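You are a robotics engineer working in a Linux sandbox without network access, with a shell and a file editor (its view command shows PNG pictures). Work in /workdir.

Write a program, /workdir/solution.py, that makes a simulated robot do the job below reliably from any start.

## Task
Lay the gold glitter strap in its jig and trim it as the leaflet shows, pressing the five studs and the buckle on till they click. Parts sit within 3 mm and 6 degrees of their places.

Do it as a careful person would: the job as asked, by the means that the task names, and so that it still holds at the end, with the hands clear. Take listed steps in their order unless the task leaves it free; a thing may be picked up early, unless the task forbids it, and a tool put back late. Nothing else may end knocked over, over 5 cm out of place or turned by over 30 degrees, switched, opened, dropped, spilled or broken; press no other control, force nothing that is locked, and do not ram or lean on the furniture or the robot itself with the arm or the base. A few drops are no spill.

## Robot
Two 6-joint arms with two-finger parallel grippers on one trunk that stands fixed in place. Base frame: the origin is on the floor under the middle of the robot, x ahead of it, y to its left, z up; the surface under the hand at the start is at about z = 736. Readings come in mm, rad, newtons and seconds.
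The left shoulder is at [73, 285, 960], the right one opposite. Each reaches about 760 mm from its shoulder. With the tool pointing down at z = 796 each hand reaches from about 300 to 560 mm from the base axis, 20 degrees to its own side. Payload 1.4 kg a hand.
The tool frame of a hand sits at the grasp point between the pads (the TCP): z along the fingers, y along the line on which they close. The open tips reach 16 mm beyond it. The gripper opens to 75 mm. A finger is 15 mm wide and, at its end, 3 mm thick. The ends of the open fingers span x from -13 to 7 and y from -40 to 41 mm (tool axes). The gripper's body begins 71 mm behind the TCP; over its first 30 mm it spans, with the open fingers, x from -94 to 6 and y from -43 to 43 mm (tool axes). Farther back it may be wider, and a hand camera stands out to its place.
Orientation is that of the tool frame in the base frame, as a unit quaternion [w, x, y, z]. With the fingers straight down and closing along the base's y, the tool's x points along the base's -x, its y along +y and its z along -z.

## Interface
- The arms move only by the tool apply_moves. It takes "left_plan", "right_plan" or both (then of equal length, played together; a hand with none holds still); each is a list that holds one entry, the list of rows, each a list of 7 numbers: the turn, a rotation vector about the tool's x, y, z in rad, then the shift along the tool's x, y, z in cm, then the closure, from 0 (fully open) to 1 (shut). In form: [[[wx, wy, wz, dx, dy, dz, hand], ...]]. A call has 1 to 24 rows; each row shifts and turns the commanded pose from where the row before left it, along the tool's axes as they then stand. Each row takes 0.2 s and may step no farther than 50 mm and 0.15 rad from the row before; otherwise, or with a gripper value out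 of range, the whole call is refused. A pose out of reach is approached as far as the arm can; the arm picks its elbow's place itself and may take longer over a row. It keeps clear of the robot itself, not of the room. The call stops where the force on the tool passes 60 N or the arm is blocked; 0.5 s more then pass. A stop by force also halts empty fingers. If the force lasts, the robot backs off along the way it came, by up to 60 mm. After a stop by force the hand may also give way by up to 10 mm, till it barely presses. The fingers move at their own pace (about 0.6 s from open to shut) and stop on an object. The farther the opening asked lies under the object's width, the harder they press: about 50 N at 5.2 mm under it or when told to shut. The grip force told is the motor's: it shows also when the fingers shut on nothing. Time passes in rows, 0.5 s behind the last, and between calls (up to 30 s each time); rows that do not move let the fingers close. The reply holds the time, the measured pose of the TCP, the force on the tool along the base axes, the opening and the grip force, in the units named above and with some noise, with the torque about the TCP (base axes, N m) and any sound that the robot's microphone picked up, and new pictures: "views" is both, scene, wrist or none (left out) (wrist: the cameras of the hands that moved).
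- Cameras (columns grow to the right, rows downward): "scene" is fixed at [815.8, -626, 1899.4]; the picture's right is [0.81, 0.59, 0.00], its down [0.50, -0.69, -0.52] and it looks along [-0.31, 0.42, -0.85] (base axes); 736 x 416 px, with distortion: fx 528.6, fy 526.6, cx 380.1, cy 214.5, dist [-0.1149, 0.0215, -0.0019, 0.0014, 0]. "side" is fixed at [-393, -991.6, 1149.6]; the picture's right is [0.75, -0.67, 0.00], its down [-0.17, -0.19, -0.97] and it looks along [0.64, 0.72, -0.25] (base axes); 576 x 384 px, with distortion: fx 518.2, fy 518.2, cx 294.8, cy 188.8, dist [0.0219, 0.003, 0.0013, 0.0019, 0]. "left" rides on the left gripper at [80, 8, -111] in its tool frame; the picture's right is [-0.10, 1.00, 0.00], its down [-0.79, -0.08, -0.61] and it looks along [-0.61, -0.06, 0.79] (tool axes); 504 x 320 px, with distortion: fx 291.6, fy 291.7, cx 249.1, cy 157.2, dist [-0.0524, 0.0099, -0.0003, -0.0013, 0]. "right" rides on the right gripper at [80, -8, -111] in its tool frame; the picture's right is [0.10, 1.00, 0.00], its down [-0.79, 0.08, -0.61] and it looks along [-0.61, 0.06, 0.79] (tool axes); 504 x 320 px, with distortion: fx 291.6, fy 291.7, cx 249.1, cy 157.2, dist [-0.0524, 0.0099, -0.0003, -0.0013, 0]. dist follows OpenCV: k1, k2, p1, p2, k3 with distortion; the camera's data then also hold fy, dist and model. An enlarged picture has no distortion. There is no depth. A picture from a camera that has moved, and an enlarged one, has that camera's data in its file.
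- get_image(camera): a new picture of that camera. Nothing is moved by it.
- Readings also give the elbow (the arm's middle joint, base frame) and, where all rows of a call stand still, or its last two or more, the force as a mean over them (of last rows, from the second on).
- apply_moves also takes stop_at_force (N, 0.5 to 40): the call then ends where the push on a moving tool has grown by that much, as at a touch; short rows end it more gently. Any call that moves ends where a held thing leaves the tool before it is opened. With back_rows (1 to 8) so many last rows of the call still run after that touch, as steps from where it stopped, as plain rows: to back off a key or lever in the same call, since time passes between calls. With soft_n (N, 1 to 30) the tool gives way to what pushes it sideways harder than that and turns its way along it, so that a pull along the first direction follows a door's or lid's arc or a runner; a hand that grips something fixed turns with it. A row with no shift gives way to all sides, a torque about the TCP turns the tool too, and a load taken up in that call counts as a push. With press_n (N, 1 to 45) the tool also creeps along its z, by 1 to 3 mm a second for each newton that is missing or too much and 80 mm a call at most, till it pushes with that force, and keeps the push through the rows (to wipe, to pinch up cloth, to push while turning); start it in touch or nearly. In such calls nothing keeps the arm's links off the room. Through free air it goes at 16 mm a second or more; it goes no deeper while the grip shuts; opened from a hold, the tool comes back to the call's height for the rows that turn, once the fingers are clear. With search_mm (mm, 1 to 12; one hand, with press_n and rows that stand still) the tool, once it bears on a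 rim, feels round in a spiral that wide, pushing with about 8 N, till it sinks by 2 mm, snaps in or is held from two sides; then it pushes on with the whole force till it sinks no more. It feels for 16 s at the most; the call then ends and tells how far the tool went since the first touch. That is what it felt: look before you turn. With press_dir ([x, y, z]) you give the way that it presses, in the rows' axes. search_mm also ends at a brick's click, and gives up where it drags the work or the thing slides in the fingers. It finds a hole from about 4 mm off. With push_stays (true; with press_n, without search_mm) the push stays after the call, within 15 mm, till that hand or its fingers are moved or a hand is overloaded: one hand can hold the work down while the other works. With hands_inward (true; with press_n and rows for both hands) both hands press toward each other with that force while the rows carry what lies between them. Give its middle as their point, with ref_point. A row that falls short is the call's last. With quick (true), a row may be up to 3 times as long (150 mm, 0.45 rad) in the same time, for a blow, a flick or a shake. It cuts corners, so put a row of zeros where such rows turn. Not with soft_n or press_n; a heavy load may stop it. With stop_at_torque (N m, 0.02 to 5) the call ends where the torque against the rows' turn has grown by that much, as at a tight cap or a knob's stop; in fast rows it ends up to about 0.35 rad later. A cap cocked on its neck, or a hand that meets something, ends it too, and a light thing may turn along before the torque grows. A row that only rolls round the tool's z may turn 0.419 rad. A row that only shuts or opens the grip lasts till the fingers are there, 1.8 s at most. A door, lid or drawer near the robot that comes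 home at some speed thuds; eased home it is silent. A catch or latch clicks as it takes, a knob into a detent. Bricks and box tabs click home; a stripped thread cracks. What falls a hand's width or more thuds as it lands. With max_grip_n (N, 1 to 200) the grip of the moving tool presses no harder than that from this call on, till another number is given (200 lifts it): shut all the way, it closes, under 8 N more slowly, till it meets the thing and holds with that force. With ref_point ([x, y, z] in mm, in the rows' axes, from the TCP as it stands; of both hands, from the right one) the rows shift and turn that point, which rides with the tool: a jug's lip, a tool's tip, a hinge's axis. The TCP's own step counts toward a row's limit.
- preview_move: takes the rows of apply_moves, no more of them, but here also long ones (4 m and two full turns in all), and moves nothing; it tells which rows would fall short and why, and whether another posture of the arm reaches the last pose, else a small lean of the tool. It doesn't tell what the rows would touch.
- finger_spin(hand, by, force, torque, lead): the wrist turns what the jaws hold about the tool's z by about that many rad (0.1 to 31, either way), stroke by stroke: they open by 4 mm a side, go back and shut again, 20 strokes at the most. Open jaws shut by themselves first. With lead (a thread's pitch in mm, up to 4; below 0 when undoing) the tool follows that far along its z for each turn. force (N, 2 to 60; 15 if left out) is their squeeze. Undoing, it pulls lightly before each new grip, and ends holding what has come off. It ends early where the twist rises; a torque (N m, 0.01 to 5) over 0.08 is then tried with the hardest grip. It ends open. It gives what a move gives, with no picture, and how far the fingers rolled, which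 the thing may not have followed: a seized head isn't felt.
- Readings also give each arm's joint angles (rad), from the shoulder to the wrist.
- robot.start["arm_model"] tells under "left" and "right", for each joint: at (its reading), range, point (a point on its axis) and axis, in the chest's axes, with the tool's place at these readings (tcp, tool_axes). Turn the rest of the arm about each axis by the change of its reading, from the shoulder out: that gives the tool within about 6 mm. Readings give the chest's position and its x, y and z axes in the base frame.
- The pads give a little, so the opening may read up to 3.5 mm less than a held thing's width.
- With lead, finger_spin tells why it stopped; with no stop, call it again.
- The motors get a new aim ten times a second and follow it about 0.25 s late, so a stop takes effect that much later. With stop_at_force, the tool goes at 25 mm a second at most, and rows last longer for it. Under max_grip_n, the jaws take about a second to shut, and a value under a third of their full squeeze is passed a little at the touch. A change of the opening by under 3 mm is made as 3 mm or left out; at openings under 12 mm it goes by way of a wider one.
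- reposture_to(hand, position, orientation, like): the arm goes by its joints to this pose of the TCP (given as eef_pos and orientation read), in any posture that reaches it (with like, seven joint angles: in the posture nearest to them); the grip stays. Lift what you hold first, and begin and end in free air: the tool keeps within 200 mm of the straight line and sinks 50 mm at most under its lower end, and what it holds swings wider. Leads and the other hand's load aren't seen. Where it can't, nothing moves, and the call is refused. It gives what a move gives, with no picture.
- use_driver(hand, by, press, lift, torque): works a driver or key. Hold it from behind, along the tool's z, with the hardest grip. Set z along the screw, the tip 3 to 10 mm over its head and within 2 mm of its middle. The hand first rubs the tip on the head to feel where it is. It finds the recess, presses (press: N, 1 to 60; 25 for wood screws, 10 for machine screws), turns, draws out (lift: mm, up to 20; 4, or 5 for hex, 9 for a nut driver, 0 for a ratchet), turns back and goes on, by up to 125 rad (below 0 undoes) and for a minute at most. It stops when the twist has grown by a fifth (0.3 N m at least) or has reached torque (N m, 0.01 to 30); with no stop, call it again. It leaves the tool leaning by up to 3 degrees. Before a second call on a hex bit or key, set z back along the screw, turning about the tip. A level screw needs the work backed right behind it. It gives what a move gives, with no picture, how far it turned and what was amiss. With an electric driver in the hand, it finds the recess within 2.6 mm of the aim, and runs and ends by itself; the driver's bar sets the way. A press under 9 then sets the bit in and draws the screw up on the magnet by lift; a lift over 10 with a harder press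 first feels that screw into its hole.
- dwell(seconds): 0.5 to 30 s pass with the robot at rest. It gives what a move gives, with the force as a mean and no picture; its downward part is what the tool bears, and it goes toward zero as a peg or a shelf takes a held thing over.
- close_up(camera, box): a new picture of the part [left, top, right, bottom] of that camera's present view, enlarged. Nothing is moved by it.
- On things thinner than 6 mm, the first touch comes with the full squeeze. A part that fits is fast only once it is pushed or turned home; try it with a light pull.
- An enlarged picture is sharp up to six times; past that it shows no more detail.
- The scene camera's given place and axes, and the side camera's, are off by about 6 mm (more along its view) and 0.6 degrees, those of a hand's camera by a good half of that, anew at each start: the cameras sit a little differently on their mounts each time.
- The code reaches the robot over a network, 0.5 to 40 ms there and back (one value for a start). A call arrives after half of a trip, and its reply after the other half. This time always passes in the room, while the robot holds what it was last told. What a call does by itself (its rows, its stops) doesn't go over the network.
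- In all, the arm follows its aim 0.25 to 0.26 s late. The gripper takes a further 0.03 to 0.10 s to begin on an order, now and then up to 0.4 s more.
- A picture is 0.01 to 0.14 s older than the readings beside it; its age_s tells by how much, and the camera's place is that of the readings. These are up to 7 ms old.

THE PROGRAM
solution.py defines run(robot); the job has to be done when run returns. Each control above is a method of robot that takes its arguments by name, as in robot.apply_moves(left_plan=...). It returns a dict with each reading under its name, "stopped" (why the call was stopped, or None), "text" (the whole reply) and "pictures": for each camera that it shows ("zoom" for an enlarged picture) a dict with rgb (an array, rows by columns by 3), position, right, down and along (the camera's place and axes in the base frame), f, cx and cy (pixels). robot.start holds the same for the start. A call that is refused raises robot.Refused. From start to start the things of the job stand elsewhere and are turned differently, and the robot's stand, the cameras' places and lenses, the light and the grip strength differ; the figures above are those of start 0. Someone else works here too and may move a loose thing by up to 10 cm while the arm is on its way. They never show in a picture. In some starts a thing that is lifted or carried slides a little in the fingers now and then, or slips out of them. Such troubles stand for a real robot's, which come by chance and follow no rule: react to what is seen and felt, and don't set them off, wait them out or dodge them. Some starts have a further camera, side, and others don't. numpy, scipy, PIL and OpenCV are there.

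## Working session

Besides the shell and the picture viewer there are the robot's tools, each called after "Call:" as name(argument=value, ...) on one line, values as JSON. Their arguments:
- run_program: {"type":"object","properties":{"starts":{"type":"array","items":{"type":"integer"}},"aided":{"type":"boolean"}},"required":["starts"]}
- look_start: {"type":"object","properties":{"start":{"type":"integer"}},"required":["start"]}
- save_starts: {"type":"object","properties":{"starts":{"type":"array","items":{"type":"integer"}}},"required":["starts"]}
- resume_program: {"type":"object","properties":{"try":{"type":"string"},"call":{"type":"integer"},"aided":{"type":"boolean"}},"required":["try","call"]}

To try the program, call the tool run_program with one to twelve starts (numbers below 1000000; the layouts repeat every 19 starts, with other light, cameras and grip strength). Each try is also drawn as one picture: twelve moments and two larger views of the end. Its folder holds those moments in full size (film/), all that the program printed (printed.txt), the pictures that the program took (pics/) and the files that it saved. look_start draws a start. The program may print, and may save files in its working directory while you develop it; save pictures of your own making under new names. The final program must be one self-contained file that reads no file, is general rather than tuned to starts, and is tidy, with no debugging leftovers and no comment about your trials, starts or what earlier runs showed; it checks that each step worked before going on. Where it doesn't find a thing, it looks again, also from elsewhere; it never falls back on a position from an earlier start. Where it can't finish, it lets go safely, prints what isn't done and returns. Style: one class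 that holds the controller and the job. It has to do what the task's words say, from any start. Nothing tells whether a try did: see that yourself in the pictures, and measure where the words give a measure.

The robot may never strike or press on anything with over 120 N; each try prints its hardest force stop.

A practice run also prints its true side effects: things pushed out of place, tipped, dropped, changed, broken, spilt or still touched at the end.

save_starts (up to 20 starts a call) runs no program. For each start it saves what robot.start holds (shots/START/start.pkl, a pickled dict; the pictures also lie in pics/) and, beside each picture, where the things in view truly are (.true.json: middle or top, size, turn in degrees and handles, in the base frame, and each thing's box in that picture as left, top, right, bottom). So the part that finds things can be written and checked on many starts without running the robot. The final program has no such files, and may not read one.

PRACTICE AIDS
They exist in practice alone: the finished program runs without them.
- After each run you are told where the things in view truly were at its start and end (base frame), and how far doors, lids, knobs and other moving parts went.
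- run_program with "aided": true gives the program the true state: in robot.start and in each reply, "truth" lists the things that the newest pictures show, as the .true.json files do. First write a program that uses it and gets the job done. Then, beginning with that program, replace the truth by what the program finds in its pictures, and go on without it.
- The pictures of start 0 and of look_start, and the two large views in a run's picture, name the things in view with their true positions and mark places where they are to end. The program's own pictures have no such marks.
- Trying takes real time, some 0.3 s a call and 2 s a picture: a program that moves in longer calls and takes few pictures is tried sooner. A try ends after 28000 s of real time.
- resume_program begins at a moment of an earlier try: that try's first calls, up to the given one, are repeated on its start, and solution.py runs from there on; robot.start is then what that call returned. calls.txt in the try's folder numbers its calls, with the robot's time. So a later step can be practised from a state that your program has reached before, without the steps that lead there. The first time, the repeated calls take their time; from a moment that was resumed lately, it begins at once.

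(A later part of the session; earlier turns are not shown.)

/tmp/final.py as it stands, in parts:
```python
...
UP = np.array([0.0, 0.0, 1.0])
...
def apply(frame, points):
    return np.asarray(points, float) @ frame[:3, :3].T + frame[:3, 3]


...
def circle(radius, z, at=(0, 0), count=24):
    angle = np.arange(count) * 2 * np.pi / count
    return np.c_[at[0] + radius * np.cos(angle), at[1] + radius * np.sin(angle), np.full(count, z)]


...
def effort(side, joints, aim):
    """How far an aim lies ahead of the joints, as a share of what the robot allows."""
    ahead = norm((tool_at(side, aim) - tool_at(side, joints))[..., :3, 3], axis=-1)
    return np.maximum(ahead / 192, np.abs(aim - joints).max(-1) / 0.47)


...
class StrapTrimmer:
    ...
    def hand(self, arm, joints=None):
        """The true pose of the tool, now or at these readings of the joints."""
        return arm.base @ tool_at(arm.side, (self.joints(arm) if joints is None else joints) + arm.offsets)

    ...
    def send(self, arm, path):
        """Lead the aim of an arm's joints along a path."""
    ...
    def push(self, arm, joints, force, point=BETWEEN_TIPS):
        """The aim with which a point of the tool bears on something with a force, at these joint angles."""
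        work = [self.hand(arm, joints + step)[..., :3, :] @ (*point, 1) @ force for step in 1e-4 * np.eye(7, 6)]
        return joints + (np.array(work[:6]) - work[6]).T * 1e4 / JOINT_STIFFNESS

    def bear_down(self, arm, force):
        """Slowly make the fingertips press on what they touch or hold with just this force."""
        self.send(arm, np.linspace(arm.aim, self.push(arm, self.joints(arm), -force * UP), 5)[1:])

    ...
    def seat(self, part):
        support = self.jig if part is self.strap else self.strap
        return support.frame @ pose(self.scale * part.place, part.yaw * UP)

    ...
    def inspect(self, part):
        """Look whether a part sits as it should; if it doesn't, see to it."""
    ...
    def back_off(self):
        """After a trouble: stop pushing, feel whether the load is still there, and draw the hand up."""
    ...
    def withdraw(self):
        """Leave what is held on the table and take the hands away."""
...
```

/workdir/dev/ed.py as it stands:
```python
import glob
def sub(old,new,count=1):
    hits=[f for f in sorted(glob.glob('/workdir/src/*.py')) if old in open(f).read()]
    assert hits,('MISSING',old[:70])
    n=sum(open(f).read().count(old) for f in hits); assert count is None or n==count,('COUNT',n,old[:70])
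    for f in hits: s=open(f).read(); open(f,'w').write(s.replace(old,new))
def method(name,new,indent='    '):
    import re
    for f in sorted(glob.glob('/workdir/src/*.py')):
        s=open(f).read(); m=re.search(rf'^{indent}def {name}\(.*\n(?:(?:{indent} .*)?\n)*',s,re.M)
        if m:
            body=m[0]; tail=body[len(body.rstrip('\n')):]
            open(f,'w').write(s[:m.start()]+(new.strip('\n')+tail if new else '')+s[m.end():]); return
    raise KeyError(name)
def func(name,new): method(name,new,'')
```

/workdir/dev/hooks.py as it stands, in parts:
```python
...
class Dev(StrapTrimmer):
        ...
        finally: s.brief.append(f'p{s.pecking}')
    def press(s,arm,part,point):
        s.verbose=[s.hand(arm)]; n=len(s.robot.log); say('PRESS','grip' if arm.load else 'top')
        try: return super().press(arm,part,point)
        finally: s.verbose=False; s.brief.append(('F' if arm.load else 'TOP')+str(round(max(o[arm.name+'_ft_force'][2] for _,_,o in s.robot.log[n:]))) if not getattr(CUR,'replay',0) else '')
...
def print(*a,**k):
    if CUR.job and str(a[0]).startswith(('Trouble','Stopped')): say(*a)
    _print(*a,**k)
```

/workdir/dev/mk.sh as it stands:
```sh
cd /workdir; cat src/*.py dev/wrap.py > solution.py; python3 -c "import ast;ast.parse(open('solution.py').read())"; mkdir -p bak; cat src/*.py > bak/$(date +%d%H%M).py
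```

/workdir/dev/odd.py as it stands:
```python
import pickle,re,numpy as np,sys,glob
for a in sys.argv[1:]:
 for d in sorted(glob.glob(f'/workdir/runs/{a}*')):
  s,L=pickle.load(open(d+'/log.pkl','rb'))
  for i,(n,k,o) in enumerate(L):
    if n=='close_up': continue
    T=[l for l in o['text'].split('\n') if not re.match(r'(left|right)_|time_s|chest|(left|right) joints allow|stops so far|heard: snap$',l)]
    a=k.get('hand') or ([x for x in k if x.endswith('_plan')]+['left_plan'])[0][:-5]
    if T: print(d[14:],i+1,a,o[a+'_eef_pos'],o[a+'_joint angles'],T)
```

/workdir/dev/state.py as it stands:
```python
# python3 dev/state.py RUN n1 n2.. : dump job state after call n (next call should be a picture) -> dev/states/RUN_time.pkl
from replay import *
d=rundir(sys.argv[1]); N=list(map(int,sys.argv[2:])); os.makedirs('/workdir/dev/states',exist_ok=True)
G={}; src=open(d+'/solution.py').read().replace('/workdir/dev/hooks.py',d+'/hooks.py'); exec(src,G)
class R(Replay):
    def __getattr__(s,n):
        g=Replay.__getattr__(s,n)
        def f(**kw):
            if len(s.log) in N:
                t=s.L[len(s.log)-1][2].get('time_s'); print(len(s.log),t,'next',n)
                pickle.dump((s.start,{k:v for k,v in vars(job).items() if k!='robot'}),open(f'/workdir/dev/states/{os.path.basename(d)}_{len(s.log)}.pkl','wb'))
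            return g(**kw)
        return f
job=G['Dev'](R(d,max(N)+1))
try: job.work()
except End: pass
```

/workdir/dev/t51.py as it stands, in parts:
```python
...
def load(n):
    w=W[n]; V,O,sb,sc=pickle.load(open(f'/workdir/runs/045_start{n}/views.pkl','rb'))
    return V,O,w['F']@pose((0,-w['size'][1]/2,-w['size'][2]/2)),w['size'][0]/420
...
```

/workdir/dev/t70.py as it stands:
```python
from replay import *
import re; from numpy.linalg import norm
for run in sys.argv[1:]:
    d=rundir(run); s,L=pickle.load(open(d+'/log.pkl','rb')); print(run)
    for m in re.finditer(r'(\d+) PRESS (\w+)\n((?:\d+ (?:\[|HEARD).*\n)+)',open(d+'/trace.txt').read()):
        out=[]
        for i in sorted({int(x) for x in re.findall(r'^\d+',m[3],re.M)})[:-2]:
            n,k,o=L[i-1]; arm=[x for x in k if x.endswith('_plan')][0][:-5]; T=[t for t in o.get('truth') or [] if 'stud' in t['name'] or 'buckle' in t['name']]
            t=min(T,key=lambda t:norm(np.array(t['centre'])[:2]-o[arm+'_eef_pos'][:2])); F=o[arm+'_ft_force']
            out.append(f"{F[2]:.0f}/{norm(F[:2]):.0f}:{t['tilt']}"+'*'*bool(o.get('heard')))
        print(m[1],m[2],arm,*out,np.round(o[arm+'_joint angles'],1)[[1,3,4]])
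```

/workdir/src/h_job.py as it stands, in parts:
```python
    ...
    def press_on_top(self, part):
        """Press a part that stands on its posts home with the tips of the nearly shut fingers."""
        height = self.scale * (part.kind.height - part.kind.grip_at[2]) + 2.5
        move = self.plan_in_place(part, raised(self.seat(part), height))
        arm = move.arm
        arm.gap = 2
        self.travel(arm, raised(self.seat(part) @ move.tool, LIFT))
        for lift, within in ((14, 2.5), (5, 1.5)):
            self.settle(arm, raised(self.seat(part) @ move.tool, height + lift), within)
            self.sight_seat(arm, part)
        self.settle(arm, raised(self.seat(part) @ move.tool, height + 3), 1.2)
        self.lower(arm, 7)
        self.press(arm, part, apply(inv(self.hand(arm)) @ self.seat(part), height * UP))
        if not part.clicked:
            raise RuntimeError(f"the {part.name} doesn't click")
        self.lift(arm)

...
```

View /workdir/dev/a.png

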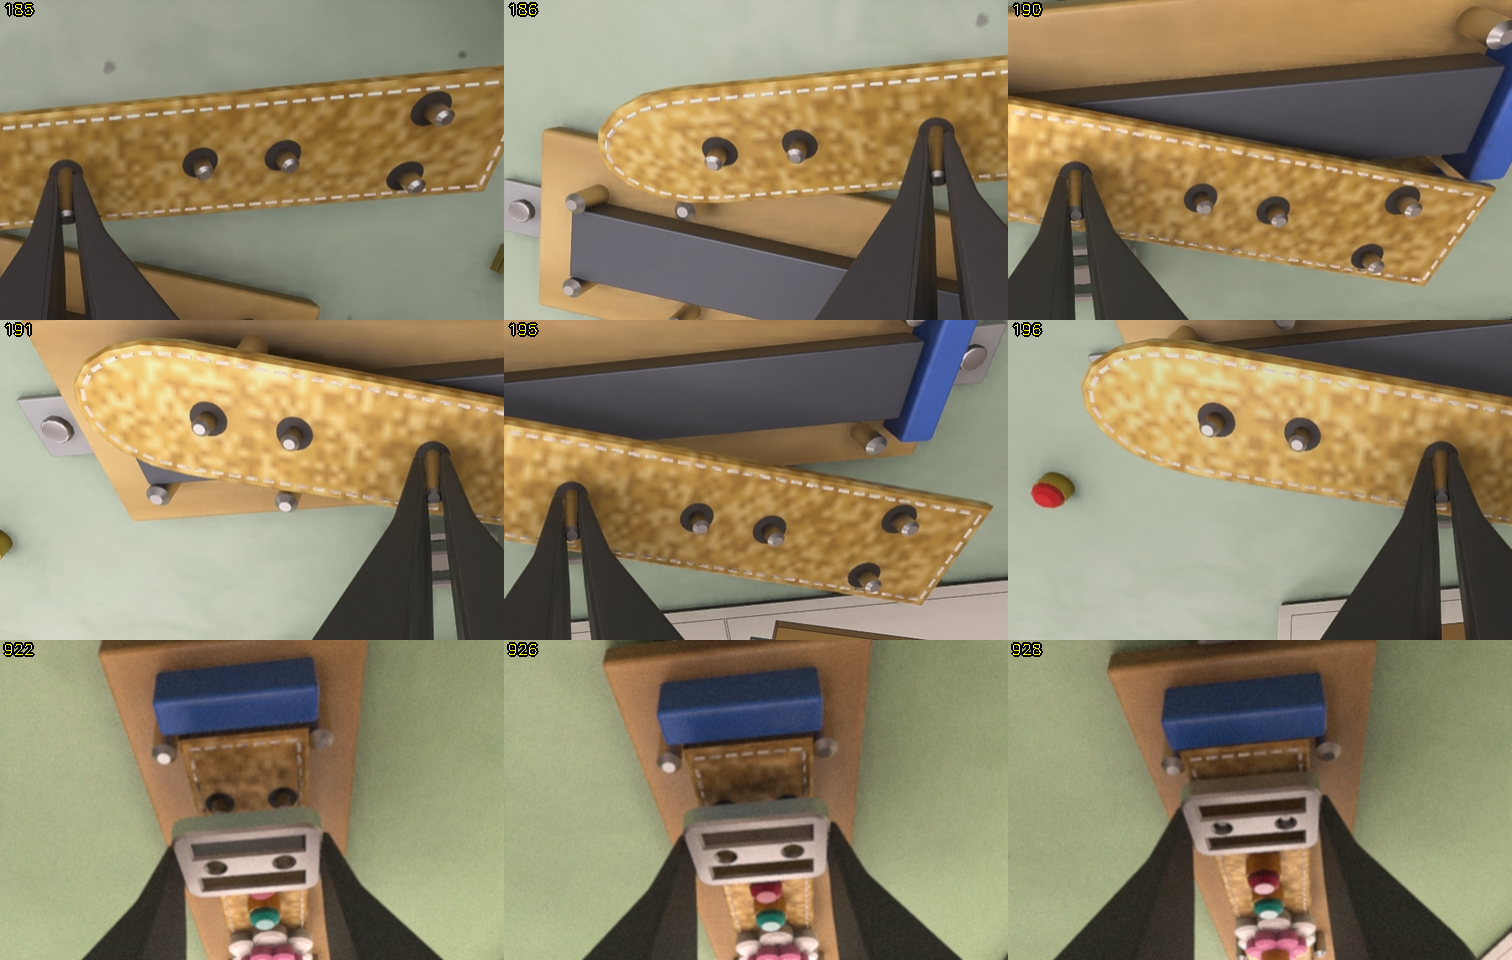

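```bash
cd /workdir/dev && awk '$1>=465 && $1<=480' ../runs/053_start147/trace.txt | cut -c1-100; python3 state.py 053_start147 469 470; python3 - <<'EOF'
from ed import *
method('press','''
    def press(self, arm, part, point, most=48):
        """Bear down on a part, as straight as the arm can and ever harder, till it clicks; then ease off."""
        joints = self.joints(arm)
        way = min(np.vstack([circle(slant, -1) for slant in (0, 0.06, 0.12, 0.18, 0.24, 0.3)]), key=lambda way: max(
            1.05, effort(arm.side, joints, self.push(arm, joints, (1.25 * most - 8) * way, point))))
        for force in (12, 22, 31, 38, 44, 49, *range(54, most + 10, 3)):
            if part.clicked or self.force(arm) > most:
                break
            aim, now = self.push(arm, joints, force * way, point), self.joints(arm)
            self.send(arm, np.linspace(arm.aim, now + (aim - now) / max(1, effort(arm.side, now, aim)), 3)[1:])
        self.bear_down(arm, 0.4 * self.force(arm))
        self.bear_down(arm, 5)
''')
sub("self.press(arm, part, apply(inv(self.hand(arm)) @ self.seat(part), height * UP))",
    "point = apply(inv(self.hand(arm)) @ self.seat(part), height * UP)\n        self.press(arm, part, point, min(48 + 3 * part.troubles, 54))")
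EOF
cat > exp.py <<'EOF'
def experiment(s):
    for step,troubles in ((4,1),(4,2),(4,2),(4,2),(3,2),(3,2),(3,1)):
        p=s.parts[step]; was=p.clicked; p.clicked=False; p.troubles=troubles
        try: s.inspect(s.strap); s.inspect(p)
        except RuntimeError as e: print(e); s.back_off()
        p.clicked|=was
    s.withdraw()
EOF
sh mk.sh; ls states | tail -3
```

```text
465 [ 5.3 0.5 -7.2 -0.9 -1.5 0.1] [-5.6, 3.9, 5.0] 1.10
465 Trouble with the first teal stud: the first teal stud doesn't click
465 BACKOFF
468 INSPECT strap
474 seat q 0.52 [-1.8 0.8 0.7 -0.2 -0.3 0. ] sd 0.10
476 see q 0.41 [ 1.3 0.2 0.5 0.1 0.3 -0. ] sd 0.20
476 -> 0 True [1.3 0.2 0.5] -0.00
476 INSPECT first teal stud
477 seat q 0.39 [-0.1 0. 0.1 -0. 0. -0. ] sd 0.30 true [-0.1 1. 2.1] 0
478 see q 0.50 [-0.3 0.6 1.1 0. -0.2 -0. ] sd 0.60
Stopped: cannot unpack non-iterable int object. Not done: strap, yellow stud, first teal stud, second teal stud, first red stud, second red stud, buckle
diverged at 317
039_start27_358.pkl
039_start27_360.pkl
044_start61_105.pkl
```

```bash
cd /workdir/dev && sed -i "s/^class R(Replay):/G['CUR'].replay=[-1]\nclass R(Replay):/" state.py && python3 state.py 053_start147 472 && sed -n 470,474p ../runs/053_start147/calls.txt; echo 053_start147_472 > queue.txt
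```

```text
Trouble with the first teal stud: the first teal stud doesn't click
472 713.4 next close_up
470 711.5 s apply_moves
471 712.4 s apply_moves
472 713.4 s apply_moves
473 713.4 s close_up
474 713.4 s close_up
```

Call:
resume_program(try="053_start147", call=472, aided=true)

```text
start 147: the program ran to its end; ended at 731 s after 21 calls; force stops 0; side effects: wj trim teal0 is still touched; picture: runs/054_start147/film.png
truly, at the start (base frame, mm): glitter strap middle [502.0, 340.0, 743.0], turned 29.0 degrees; large petal ring middle [355.0, -321.0, 734.0], turned -18.0 degrees; small petal ring middle [361.0, -237.0, 734.0], turned -68.0 degrees; yellow bead stud middle [554.0, -97.0, 736.0], turned -49.0 degrees; teal jewel stud middle [589.0, -99.0, 736.0], turned 113.0 degrees; teal jewel stud middle [468.0, -211.0, 736.0], turned 132.0 degrees; red jewel stud middle [405.0, 150.0, 736.0], turned -162.0 degrees; red jewel stud middle [587.0, -194.0, 736.0], turned -104.0 degrees; trim buckle middle [342.0, -159.0, 734.0], turned 124.0 degrees
truly, at the end (base frame, mm): glitter strap middle [506.0, 5.0, 763.0], turned -97.0 degrees; large petal ring middle [505.0, -8.0, 759.0], turned -157.0 degrees; small petal ring middle [506.0, -8.0, 766.0], turned -127.0 degrees; yellow bead stud middle [505.0, -8.0, 776.0], turned 176.0 degrees; teal jewel stud middle [510.0, 28.0, 762.0], turned -153.0 degrees; teal jewel stud middle [468.0, -211.0, 736.0], turned 132.0 degrees; red jewel stud middle [405.0, 150.0, 736.0], turned -162.0 degrees; red jewel stud middle [587.0, -194.0, 736.0], turned -104.0 degrees; trim buckle middle [342.0, -159.0, 734.0], turned 124.0 degrees; strap leaflet middle [729.0, -124.0, 853.0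], turned -102.0 degrees
053_start147_472
experiment
  File "<string>", line 81, in inspect
  File "solution.py", line 1515, in inspect
    self.press_on_top(part)
    ~~~~~~~~~~~~~~~~~^^^^^^
  File "solution.py", line 1482, in press_on_top
    self.press(arm, part, point, min(48 + 3 * part.troubles, 54))
    ~~~~~~~~~~^^^^^^^^^^^^^^^^^^^^^^^^^^^^^^^^^^^^^^^^^^^^^^^^^^^
TypeError: Dev.press() takes 4 positional arguments but 5 were given

[0l p2 [1r p2 [2r p2 [3r p10  snap  BAD3 [4r [4l p6   BACK yaws [0.0, 0.0, 41.0] leaf err [ 8. -0.] moved 0.0 | real 558 cpu 2
```

```bash
cd /workdir/dev && sed -i 's/def press(s,arm,part,point):/def press(s,arm,part,*point):/; s/super().press(arm,part,point)/super().press(arm,part,*point)/' hooks.py && sh mk.sh
```

```text
(no output)
```

Call:
resume_program(try="053_start147", call=472, aided=true)

```text
start 147: the program ran to its end; ended at 981 s after 255 calls; force stops 0; side effects: none; picture: runs/055_start147/film.png
truly, at the start (base frame, mm): glitter strap middle [502.0, 340.0, 743.0], turned 29.0 degrees; large petal ring middle [355.0, -321.0, 734.0], turned -18.0 degrees; small petal ring middle [361.0, -237.0, 734.0], turned -68.0 degrees; yellow bead stud middle [554.0, -97.0, 736.0], turned -49.0 degrees; teal jewel stud middle [589.0, -99.0, 736.0], turned 113.0 degrees; teal jewel stud middle [468.0, -211.0, 736.0], turned 132.0 degrees; red jewel stud middle [405.0, 150.0, 736.0], turned -162.0 degrees; red jewel stud middle [587.0, -194.0, 736.0], turned -104.0 degrees; trim buckle middle [342.0, -159.0, 734.0], turned 124.0 degrees
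truly, at the end (base frame, mm): glitter strap middle [507.0, 6.0, 763.0], turned -97.0 degrees; large petal ring middle [505.0, -7.0, 759.0], turned -156.0 degrees; small petal ring middle [505.0, -8.0, 766.0], turned -126.0 degrees; yellow bead stud middle [505.0, -8.0, 776.0], turned 177.0 degrees; teal jewel stud middle [510.0, 29.0, 761.0], turned -153.0 degrees; teal jewel stud middle [468.0, -211.0, 736.0], turned 132.0 degrees; red jewel stud middle [405.0, 150.0, 736.0], turned -162.0 degrees; red jewel stud middle [587.0, -194.0, 736.0], turned -104.0 degrees; trim buckle middle [342.0, -159.0, 734.0], turned 124.0 degrees
053_start147_472
the first teal stud doesn't click
the first teal stud doesn't click
the first teal stud doesn't click
the yellow stud doesn't click
the yellow stud doesn't click
the yellow stud doesn't click
[0l p2 [1r p2 [2r p2 [3r p10  snap  BAD3 [4r [4l p6   BACK snap TOP45 BAD4 TOP54 BACK TOP55 BACK TOP53 BACK TOP53 BACK TOP46 BACK TOP52 BACK BACK yaws [1.0, 1.0, 41.0] leaf err [7. 0.] moved 0.0 | real 806 cpu 12
```

```bash
cd /workdir/dev && python3 t70.py 055_start147; python3 odd.py 055;  awk '/PRESS/{p=1} p{print} /INSPECT|BACKOFF|PLAN/{p=0}' ../runs/055_start147/trace.txt | cut -c1-110 | sed -n '70,100p'
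```

```text
055_start147
22 top left 9/5:2 19/5:2 28/9:3 32/7:5 37/8:6 45/10:4* [1.1 1.  1. ]
51 top left 8/5:0 20/5:1 28/6:1 31/8:0 37/13:0 43/9:0 48/9:0 51/12:0 54/13:0 [1.1 1.  1. ]
92 top left 8/4:0 20/2:0 29/8:0 32/7:1 39/10:1 42/12:1 45/13:1 48/16:1 50/17:1 55/14:1 [1.  1.1 0.7]
126 top left 7/6:0 20/2:0 26/8:1 32/9:1 38/12:1 42/8:1 48/10:1 49/9:1 52/8:1 53/15:1 [1.1 1.  0.8]
158 top left 10/4:0 21/2:0 29/7:0 34/8:0 39/10:1 43/13:1 46/17:1 51/14:1 53/10:1 53/9:1 [1.  1.1 0.7]
195 top left 9/2:0 20/5:1 27/8:1 31/9:1 38/9:1 42/15:1 46/14:1 46/12:1 46/12:1 46/13:1 [1.1 1.  0.9]
236 top left 8/3:0 19/5:0 27/10:0 33/7:0 37/12:0 43/12:0 48/11:0 49/17:0 52/17:0 [1.  1.  0.7]
197 [ 1.7 -2. -12.2 -1. -1.2 -0.1] [-4.1, 2.0, 19.9] 1.50
198 [ 2.3 -2.6 -14.6 -1.2 -1.4 -0.2] [-6.8, 3.9, 26.9] 1.90
199 [ 1.4 -5.1 -22.3 -1.8 -1.2 -0.1] [-8.5, 4.0, 31.4] 1.90
200 [ 1.6 -5.4 -24.9 -2. -1.2 0.1] [-8.5, 1.7, 38.5] 1.90
201 [ 2.1 -5.8 -26.2 -2.4 -1.3 0. ] [-13.4, 6.8, 41.6] 2.20
202 [ 2.5 -5.8 -27.6 -2.3 -1.4 0. ] [-12.9, 5.1, 46.0] 2.20
203 [ 2.4 -5.6 -27.4 -2.3 -1.4 0. ] [-11.1, 3.2, 45.7] 2.20
204 [ 2.3 -5.6 -27.3 -2.4 -1.3 0. ] [-11.6, 2.1, 46.3] 2.20
205 [ 2.4 -5.8 -27.4 -2.4 -1.3 0. ] [-12.2, 4.3, 46.0] 2.20
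206 [ 2. -4.7 -14.5 -1.8 -0.9 0.2] [-0.8, 0.5, 21.4] 1.10
207 [ 2.9 -3.8 -8.8 -1.5 -0.2 0.1] [0.5, -2.4, 5.7] 1.10
207 BACKOFF
236 PRESS top
237 [ 0.2 0.1 -5.6 0. -0.1 0.1] [-2.1, 2.1, 8.5] 1.50
238 [ 1.7 -1. -7.9 -0.2 -0.1 -0. ] [-4.2, 1.8, 18.9] 1.50
239 [ 0.6 -0.7 -10.4 -0.5 -0.3 0.2] [-7.9, 5.8, 27.1] 1.50
240 [ 1.1 -4.4 -18.5 -1.3 0.1 -0.1] [-6.1, 3.6, 33.4] 1.90
241 [ 0.7 -4.6 -20.2 -1.3 -0. 0. ] [-10.2, 6.8, 37.4] 1.90
242 [ 0.8 -4.8 -21.2 -1.3 -0.2 0. ] [-9.6, 6.7, 42.7] 1.90
243 [ 1.1 -4.4 -22.5 -1.3 -0.2 0. ] [-9.2, 5.9, 48.3] 1.90
244 [ 1.5 -5.1 -23.4 -1.4 -0.2 0. ] [-13.7, 9.6, 48.6] 1.90
245 [ 2.3 -5.4 -24.2 -1.4 -0.1 -0.1] [-13.5, 10.1, 51.6] 1.90
246 [ 1.2 -4.7 -12.3 -1.2 -0. -0.2] [-2.3, 1.0, 24.7] 1.50
247 [ 0.2 -1.1 -5.2 -0.5 -0. 0. ] [-1.3, 0.1, 5.4] 1.50
247 BACKOFF
```

```bash
cd /workdir && cat src/*.py > solution.py && cp solution.py bak/final2.py && awk 'length>120' solution.py && python3 -B -c "import solution" && rm -rf __pycache__
```

```text
(no output)
```

Call:
run_program(starts=[153,154,155,156,157,158,159,160,161,162,163,164], aided=false)

```text
start 153: the program ran to its end; ended at 993 s after 744 calls; force stops 0; side effects: none; picture: runs/056_start153/film.png
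truly, at the start (base frame, mm): glitter strap middle [439.0, 232.0, 768.0], turned 64.0 degrees; large petal ring middle [599.0, 191.0, 752.0], turned 150.0 degrees; small petal ring middle [546.0, 14.0, 752.0], turned 59.0 degrees; yellow bead stud middle [397.0, 51.0, 755.0], turned 139.0 degrees; teal jewel stud middle [307.0, -104.0, 755.0], turned 139.0 degrees; teal jewel stud middle [601.0, -16.0, 755.0], turned 151.0 degrees; red jewel stud middle [426.0, -132.0, 755.0], turned 47.0 degrees; red jewel stud middle [626.0, 90.0, 755.0], turned 167.0 degrees; trim buckle middle [399.0, -58.0, 752.0], turned 13.0 degrees
truly, at the end (base frame, mm): glitter strap middle [519.0, 207.0, 785.0], turned -100.0 degrees; large petal ring middle [517.0, 192.0, 780.0], turned -160.0 degrees; small petal ring middle [517.0, 192.0, 788.0], turned -70.0 degrees; yellow bead stud middle [517.0, 192.0, 799.0], turned 101.0 degrees; teal jewel stud middle [524.0, 233.0, 782.0], turned 10.0 degrees; teal jewel stud middle [510.0, 152.0, 782.0], turned 6.0 degrees; red jewel stud middle [528.0, 257.0, 782.0], turned 115.0 degrees; red jewel stud middle [505.0, 127.0, 782.0], turned 177.0 degrees; trim buckle middle [535.0, 296.0, 780.0], turned 81.0 degrees
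Done: the strap lies in its jig with all its trims on.

start 154: the program ran to its end; ended at 973 s after 654 calls; force stops 0; side effects: none; picture: runs/056_start154/film.png
truly, at the start (base frame, mm): glitter strap middle [411.0, 291.0, 768.0], turned 166.0 degrees; large petal ring middle [398.0, 100.0, 750.0], turned -150.0 degrees; small petal ring middle [469.0, -270.0, 750.0], turned -167.0 degrees; yellow bead stud middle [659.0, -161.0, 753.0], turned 168.0 degrees; teal jewel stud middle [329.0, 37.0, 753.0], turned -37.0 degrees; teal jewel stud middle [566.0, -164.0, 753.0], turned 95.0 degrees; red jewel stud middle [367.0, -110.0, 753.0], turned 21.0 degrees; red jewel stud middle [318.0, -25.0, 753.0], turned 158.0 degrees; trim buckle middle [480.0, -144.0, 750.0], turned -70.0 degrees; strap leaflet middle [710.0, 194.0, 873.0], turned -92.0 degrees
truly, at the end (base frame, mm): glitter strap middle [499.0, 87.0, 782.0], turned -93.0 degrees; large petal ring middle [498.0, 72.0, 777.0], turned -153.0 degrees; small petal ring middle [498.0, 72.0, 785.0], turned 178.0 degrees; yellow bead stud middle [498.0, 73.0, 795.0], turned 177.0 degrees; teal jewel stud middle [500.0, 112.0, 779.0], turned -39.0 degrees; teal jewel stud middle [496.0, 34.0, 779.0], turned -62.0 degrees; red jewel stud middle [495.0, 10.0, 779.0], turned 40.0 degrees; red jewel stud middle [501.0, 136.0, 779.0], turned 167.0 degrees; trim buckle middle [503.0, 173.0, 777.0], turned 88.0 degrees
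Done: the strap lies in its jig with all its trims on.

start 155: the program ran to its end; ended at 904 s after 672 calls; force stops 0; side effects: none; picture: runs/056_start155/film.png
truly, at the start (base frame, mm): glitter strap middle [460.0, 139.0, 769.0], turned 65.0 degrees; large petal ring middle [389.0, -112.0, 748.0], turned -125.0 degrees; small petal ring middle [561.0, -252.0, 748.0], turned -132.0 degrees; yellow bead stud middle [331.0, -64.0, 751.0], turned -168.0 degrees; teal jewel stud middle [543.0, -143.0, 751.0], turned -68.0 degrees; teal jewel stud middle [369.0, -471.0, 751.0], turned -167.0 degrees; red jewel stud middle [514.0, -482.0, 751.0], turned -16.0 degrees; red jewel stud middle [486.0, -444.0, 751.0], turned 34.0 degrees; trim buckle middle [536.0, -368.0, 748.0], turned -62.0 degrees
truly, at the end (base frame, mm): glitter strap middle [485.0, -129.0, 778.0], turned -96.0 degrees; large petal ring middle [484.0, -143.0, 774.0], turned 24.0 degrees; small petal ring middle [483.0, -143.0, 781.0], turned 52.0 degrees; yellow bead stud middle [484.0, -143.0, 792.0], turned -147.0 degrees; teal jewel stud middle [480.0, -180.0, 776.0], turned 111.0 degrees; teal jewel stud middle [488.0, -105.0, 776.0], turned 11.0 degrees; red jewel stud middle [490.0, -83.0, 776.0], turned -176.0 degrees; red jewel stud middle [478.0, -203.0, 776.0], turned 35.0 degrees; trim buckle middle [494.0, -47.0, 774.0], turned 84.0 degrees
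Trouble with the buckle: the buckle doesn't go into its seat
Done: the strap lies in its jig with all its trims on.

start 156: the program ran to its end; ended at 930 s after 652 calls; force stops 0; side effects: none; picture: runs/056_start156/film.png
truly, at the start (base frame, mm): glitter strap middle [436.0, 359.0, 756.0], turned -146.0 degrees; large petal ring middle [304.0, -239.0, 746.0], turned 162.0 degrees; small petal ring middle [327.0, -178.0, 746.0], turned -168.0 degrees; yellow bead stud middle [516.0, -98.0, 748.0], turned 180.0 degrees; teal jewel stud middle [449.0, -235.0, 748.0], turned 131.0 degrees; teal jewel stud middle [281.0, -87.0, 748.0], turned 23.0 degrees; red jewel stud middle [390.0, -223.0, 748.0], turned 31.0 degrees; red jewel stud middle [606.0, -328.0, 748.0], turned -168.0 degrees; trim buckle middle [512.0, -283.0, 746.0], turned -164.0 degrees; strap leaflet middle [680.0, -28.0, 873.0], turned -104.0 degrees
truly, at the end (base frame, mm): glitter strap middle [447.0, 28.0, 778.0], turned -101.0 degrees; large petal ring middle [444.0, 14.0, 773.0], turned -101.0 degrees; small petal ring middle [445.0, 14.0, 782.0], turned 49.0 degrees; yellow bead stud middle [444.0, 14.0, 793.0], turned 38.0 degrees; teal jewel stud middle [453.0, 54.0, 776.0], turned 4.0 degrees; teal jewel stud middle [436.0, -27.0, 776.0], turned 4.0 degrees; red jewel stud middle [458.0, 78.0, 776.0], turned -91.0 degrees; red jewel stud middle [431.0, -51.0, 776.0], turned -126.0 degrees; trim buckle middle [465.0, 117.0, 774.0], turned -102.0 degrees
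Done: the strap lies in its jig with all its trims on.

start 157: the program ran to its end; ended at 734 s after 587 calls; force stops 0; side effects: none; picture: runs/056_start157/film.png
truly, at the start (base frame, mm): glitter strap middle [342.0, -101.0, 756.0], turned 80.0 degrees; large petal ring middle [399.0, -233.0, 746.0], turned 62.0 degrees; small petal ring middle [424.0, -78.0, 746.0], turned -60.0 degrees; yellow bead stud middle [379.0, -157.0, 748.0], turned 130.0 degrees; teal jewel stud middle [383.0, -121.0, 748.0], turned 57.0 degrees; teal jewel stud middle [479.0, -230.0, 748.0], turned -142.0 degrees; red jewel stud middle [524.0, -460.0, 748.0], turned -58.0 degrees; red jewel stud middle [555.0, -227.0, 748.0], turned -122.0 degrees; trim buckle middle [398.0, -16.0, 746.0], turned -14.0 degrees
truly, at the end (base frame, mm): glitter strap middle [506.0, -69.0, 778.0], turned -86.0 degrees; large petal ring middle [507.0, -83.0, 774.0], turned 96.0 degrees; small petal ring middle [507.0, -83.0, 782.0], turned 126.0 degrees; yellow bead stud middle [507.0, -83.0, 793.0], turned -109.0 degrees; teal jewel stud middle [504.0, -42.0, 776.0], turned -8.0 degrees; teal jewel stud middle [510.0, -124.0, 776.0], turned -150.0 degrees; red jewel stud middle [502.0, -18.0, 776.0], turned 130.0 degrees; red jewel stud middle [511.0, -149.0, 776.0], turned -81.0 degrees; trim buckle middle [499.0, 21.0, 774.0], turned 94.0 degrees
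Trouble with the yellow stud: the arm can't follow its path
Done: the strap lies in its jig with all its trims on.

start 158: the program ran to its end; ended at 827 s after 616 calls; force stops 0; side effects: none; picture: runs/056_start158/film.png
truly, at the start (base frame, mm): glitter strap middle [569.0, 205.0, 753.0], turned 71.0 degrees; large petal ring middle [581.0, -10.0, 741.0], turned -144.0 degrees; small petal ring middle [349.0, -292.0, 741.0], turned -11.0 degrees; yellow bead stud middle [482.0, -359.0, 743.0], turned -4.0 degrees; teal jewel stud middle [540.0, -129.0, 743.0], turned -122.0 degrees; teal jewel stud middle [353.0, 25.0, 743.0], turned -81.0 degrees; red jewel stud middle [313.0, -367.0, 743.0], turned -27.0 degrees; red jewel stud middle [550.0, -258.0, 743.0], turned -102.0 degrees; trim buckle middle [556.0, -199.0, 741.0], turned -165.0 degrees; strap leaflet middle [708.0, -194.0, 869.0], turned -101.0 degrees
truly, at the end (base frame, mm): glitter strap middle [476.0, -109.0, 772.0], turned -100.0 degrees; large petal ring middle [474.0, -122.0, 768.0], turned 140.0 degrees; small petal ring middle [474.0, -122.0, 776.0], turned -70.0 degrees; yellow bead stud middle [473.0, -123.0, 786.0], turned -106.0 degrees; teal jewel stud middle [480.0, -83.0, 770.0], turned 68.0 degrees; teal jewel stud middle [467.0, -162.0, 770.0], turned 139.0 degrees; red jewel stud middle [463.0, -186.0, 770.0], turned -81.0 degrees; red jewel stud middle [484.0, -60.0, 770.0], turned 87.0 degrees; trim buckle middle [490.0, -22.0, 768.0], turned 80.0 degrees
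Done: the strap lies in its jig with all its trims on.

start 159: the program ran to its end; ended at 946 s after 695 calls; force stops 0; side effects: none; picture: runs/056_start159/film.png
truly, at the start (base frame, mm): glitter strap middle [457.0, 233.0, 761.0], turned -19.0 degrees; large petal ring middle [538.0, -11.0, 743.0], turned 109.0 degrees; small petal ring middle [322.0, -171.0, 743.0], turned -24.0 degrees; yellow bead stud middle [293.0, -107.0, 745.0], turned 155.0 degrees; teal jewel stud middle [365.0, -33.0, 745.0], turned 67.0 degrees; teal jewel stud middle [398.0, 59.0, 745.0], turned -58.0 degrees; red jewel stud middle [317.0, -308.0, 745.0], turned 34.0 degrees; red jewel stud middle [303.0, 49.0, 745.0], turned -58.0 degrees; trim buckle middle [399.0, -259.0, 743.0], turned -11.0 degrees
truly, at the end (base frame, mm): glitter strap middle [459.0, 45.0, 773.0], turned -95.0 degrees; large petal ring middle [458.0, 31.0, 769.0], turned 84.0 degrees; small petal ring middle [457.0, 31.0, 776.0], turned -126.0 degrees; yellow bead stud middle [458.0, 31.0, 786.0], turned -27.0 degrees; teal jewel stud middle [461.0, 69.0, 771.0], turned -154.0 degrees; teal jewel stud middle [454.0, -7.0, 771.0], turned 91.0 degrees; red jewel stud middle [452.0, -29.0, 771.0], turned 43.0 degrees; red jewel stud middle [463.0, 92.0, 771.0], turned 80.0 degrees; trim buckle middle [466.0, 128.0, 769.0], turned -94.0 degrees
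Done: the strap lies in its jig with all its trims on.

start 160: the program ran to its end; ended at 747 s after 539 calls; force stops 0; side effects: none; picture: runs/056_start160/film.png
truly, at the start (base frame, mm): glitter strap middle [391.0, 173.0, 768.0], turned -60.0 degrees; large petal ring middle [229.0, -218.0, 752.0], turned -103.0 degrees; small petal ring middle [233.0, -139.0, 752.0], turned 78.0 degrees; yellow bead stud middle [250.0, -51.0, 754.0], turned -96.0 degrees; teal jewel stud middle [257.0, -354.0, 754.0], turned 145.0 degrees; teal jewel stud middle [410.0, -139.0, 754.0], turned -151.0 degrees; red jewel stud middle [284.0, -223.0, 754.0], turned -122.0 degrees; red jewel stud middle [427.0, -97.0, 754.0], turned 15.0 degrees; trim buckle middle [341.0, -239.0, 752.0], turned -79.0 degrees; strap leaflet middle [614.0, -28.0, 887.0], turned -99.0 degrees
truly, at the end (base frame, mm): glitter strap middle [359.0, -25.0, 783.0], turned -96.0 degrees; large petal ring middle [358.0, -39.0, 778.0], turned 85.0 degrees; small petal ring middle [358.0, -38.0, 786.0], turned 114.0 degrees; yellow bead stud middle [358.0, -39.0, 797.0], turned -25.0 degrees; teal jewel stud middle [353.0, -78.0, 781.0], turned 10.0 degrees; teal jewel stud middle [362.0, 1.0, 781.0], turned 177.0 degrees; red jewel stud middle [351.0, -102.0, 781.0], turned 116.0 degrees; red jewel stud middle [365.0, 24.0, 781.0], turned -4.0 degrees; trim buckle middle [369.0, 62.0, 779.0], turned -96.0 degrees
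Done: the strap lies in its jig with all its trims on.

start 161: the program ran to its end; ended at 937 s after 657 calls; force stops 0; side effects: none; picture: runs/056_start161/film.png
truly, at the start (base frame, mm): glitter strap middle [356.0, 206.0, 757.0], turned 91.0 degrees; large petal ring middle [397.0, -76.0, 744.0], turned 38.0 degrees; small petal ring middle [495.0, -156.0, 744.0], turned 29.0 degrees; yellow bead stud middle [289.0, 159.0, 746.0], turned -141.0 degrees; teal jewel stud middle [323.0, -181.0, 746.0], turned -60.0 degrees; teal jewel stud middle [499.0, 303.0, 746.0], turned 113.0 degrees; red jewel stud middle [551.0, -71.0, 746.0], turned 142.0 degrees; red jewel stud middle [486.0, -105.0, 746.0], turned -174.0 degrees; trim buckle middle [390.0, 86.0, 744.0], turned 70.0 degrees; strap leaflet middle [664.0, 272.0, 878.0], turned -79.0 degrees
truly, at the end (base frame, mm): glitter strap middle [448.0, 197.0, 775.0], turned -83.0 degrees; large petal ring middle [451.0, 183.0, 770.0], turned 157.0 degrees; small petal ring middle [450.0, 183.0, 778.0], turned -113.0 degrees; yellow bead stud middle [450.0, 183.0, 789.0], turned -22.0 degrees; teal jewel stud middle [445.0, 222.0, 773.0], turned -170.0 degrees; teal jewel stud middle [455.0, 144.0, 773.0], turned -97.0 degrees; red jewel stud middle [442.0, 245.0, 773.0], turned -141.0 degrees; red jewel stud middle [458.0, 121.0, 773.0], turned -45.0 degrees; trim buckle middle [438.0, 282.0, 770.0], turned 97.0 degrees
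Trouble with the first red stud: stopped in row 12 (right hand): the held thing left the tool; the commanded pose is now the measured one
Done: the strap lies in its jig with all its trims on.

start 162: the program ran to its end; ended at 785 s after 574 calls; force stops 0; side effects: none; picture: runs/056_start162/film.png
truly, at the start (base frame, mm): glitter strap middle [322.0, 225.0, 768.0], turned -142.0 degrees; large petal ring middle [278.0, -56.0, 747.0], turned 115.0 degrees; small petal ring middle [251.0, -165.0, 747.0], turned -94.0 degrees; yellow bead stud middle [370.0, -302.0, 749.0], turned 40.0 degrees; teal jewel stud middle [460.0, -111.0, 749.0], turned 155.0 degrees; teal jewel stud middle [559.0, -287.0, 749.0], turned -100.0 degrees; red jewel stud middle [362.0, -209.0, 749.0], turned 143.0 degrees; red jewel stud middle [444.0, -157.0, 749.0], turned 158.0 degrees; trim buckle middle [277.0, 182.0, 747.0], turned -44.0 degrees; strap leaflet middle [616.0, 57.0, 882.0], turned -92.0 degrees
truly, at the end (base frame, mm): glitter strap middle [379.0, 31.0, 779.0], turned -84.0 degrees; large petal ring middle [381.0, 17.0, 774.0], turned 156.0 degrees; small petal ring middle [381.0, 16.0, 783.0], turned -176.0 degrees; yellow bead stud middle [381.0, 16.0, 794.0], turned 143.0 degrees; teal jewel stud middle [377.0, 57.0, 777.0], turned -146.0 degrees; teal jewel stud middle [385.0, -24.0, 777.0], turned 100.0 degrees; red jewel stud middle [388.0, -49.0, 777.0], turned 12.0 degrees; red jewel stud middle [374.0, 82.0, 777.0], turned 19.0 degrees; trim buckle middle [370.0, 121.0, 775.0], turned -84.0 degrees
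Done: the strap lies in its jig with all its trims on.

start 163: the program ran to its end; ended at 767 s after 565 calls; force stops 0; side effects: none; picture: runs/056_start163/film.png
truly, at the start (base frame, mm): glitter strap middle [270.0, 237.0, 770.0], turned 136.0 degrees; large petal ring middle [455.0, 119.0, 748.0], turned -151.0 degrees; small petal ring middle [307.0, -295.0, 748.0], turned 176.0 degrees; yellow bead stud middle [438.0, -170.0, 750.0], turned 165.0 degrees; teal jewel stud middle [327.0, 21.0, 750.0], turned 133.0 degrees; teal jewel stud middle [507.0, -55.0, 750.0], turned -87.0 degrees; red jewel stud middle [282.0, -75.0, 750.0], turned 148.0 degrees; red jewel stud middle [340.0, -165.0, 750.0], turned -134.0 degrees; trim buckle middle [456.0, -57.0, 748.0], turned 144.0 degrees; strap leaflet middle [652.0, -49.0, 886.0], turned -88.0 degrees
truly, at the end (base frame, mm): glitter strap middle [387.0, -23.0, 780.0], turned -88.0 degrees; large petal ring middle [387.0, -37.0, 775.0], turned -89.0 degrees; small petal ring middle [387.0, -37.0, 783.0], turned 124.0 degrees; yellow bead stud middle [387.0, -37.0, 794.0], turned -176.0 degrees; teal jewel stud middle [386.0, 3.0, 777.0], turned 95.0 degrees; teal jewel stud middle [388.0, -77.0, 777.0], turned -11.0 degrees; red jewel stud middle [385.0, 27.0, 777.0], turned -94.0 degrees; red jewel stud middle [389.0, -101.0, 777.0], turned -145.0 degrees; trim buckle middle [384.0, 65.0, 775.0], turned 91.0 degrees
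Trouble with the buckle: the arm can't follow its path
Done: the strap lies in its jig with all its trims on.

start 164: the program ran to its end; ended at 876 s after 646 calls; force stops 0; side effects: none; picture: runs/056_start164/film.png
truly, at the start (base frame, mm): glitter strap middle [423.0, -14.0, 744.0], turned -67.0 degrees; large petal ring middle [577.0, 30.0, 734.0], turned -129.0 degrees; small petal ring middle [554.0, -155.0, 734.0], turned 150.0 degrees; yellow bead stud middle [594.0, -62.0, 737.0], turned -154.0 degrees; teal jewel stud middle [332.0, -14.0, 737.0], turned -127.0 degrees; teal jewel stud middle [337.0, -61.0, 737.0], turned 126.0 degrees; red jewel stud middle [434.0, 124.0, 737.0], turned 138.0 degrees; red jewel stud middle [449.0, 4.0, 737.0], turned -43.0 degrees; trim buckle middle [552.0, 175.0, 734.0], turned 83.0 degrees
truly, at the end (base frame, mm): glitter strap middle [490.0, 90.0, 765.0], turned -79.0 degrees; large petal ring middle [493.0, 77.0, 760.0], turned 161.0 degrees; small petal ring middle [493.0, 77.0, 768.0], turned -170.0 degrees; yellow bead stud middle [493.0, 77.0, 778.0], turned -155.0 degrees; teal jewel stud middle [500.0, 40.0, 762.0], turned -128.0 degrees; teal jewel stud middle [486.0, 114.0, 762.0], turned -53.0 degrees; red jewel stud middle [482.0, 136.0, 762.0], turned -153.0 degrees; red jewel stud middle [504.0, 17.0, 762.0], turned -93.0 degrees; trim buckle middle [475.0, 172.0, 760.0], turned -80.0 degrees
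Done: the strap lies in its jig with all its trims on.
```

```bash
cd /workdir; python3 - <<'EOF'
import pickle,glob,re
for d in sorted(glob.glob('runs/0[345]*')):
    if int(d.split('start')[1])%19!=4 or not glob.glob(d+'/log.pkl'): continue
    s,L=pickle.load(open(d+'/log.pkl','rb')); sn=[i for i,l in enumerate(L) if 'snap' in str(l[2].get('heard'))]
    if len(sn)<6: continue
    z=lambda i:[t['centre'][2] for t in L[i][2].get('truth') or [] if 'buckle' in t['name']]
    print(d,len(sn),'before',sum((z(i) for i in range(sn[-1]-5,sn[-1])),[]),'after',sorted(set(sum((z(i) for i in range(sn[-1]+4,len(L))),[]))))
EOF
```

```text
runs/030_start23 6 before [785.0, 785.0, 775.0, 775.0, 774.0] after [773.0]
runs/030_start4 6 before [781.0, 775.0, 775.0, 774.0, 774.0] after [773.0]
runs/042_start42 6 before [775.0, 775.0, 775.0, 774.0, 774.0] after [774.0]
runs/044_start61 6 before [775.0, 774.0, 774.0, 774.0, 774.0] after [773.0]
runs/046_start80 6 before [784.0, 775.0, 775.0, 774.0, 774.0] after [774.0]
runs/048_start99 6 before [786.0, 775.0, 775.0, 774.0, 774.0] after [773.0]
runs/050_start118 6 before [775.0, 774.0, 774.0, 774.0, 774.0] after [773.0]
```

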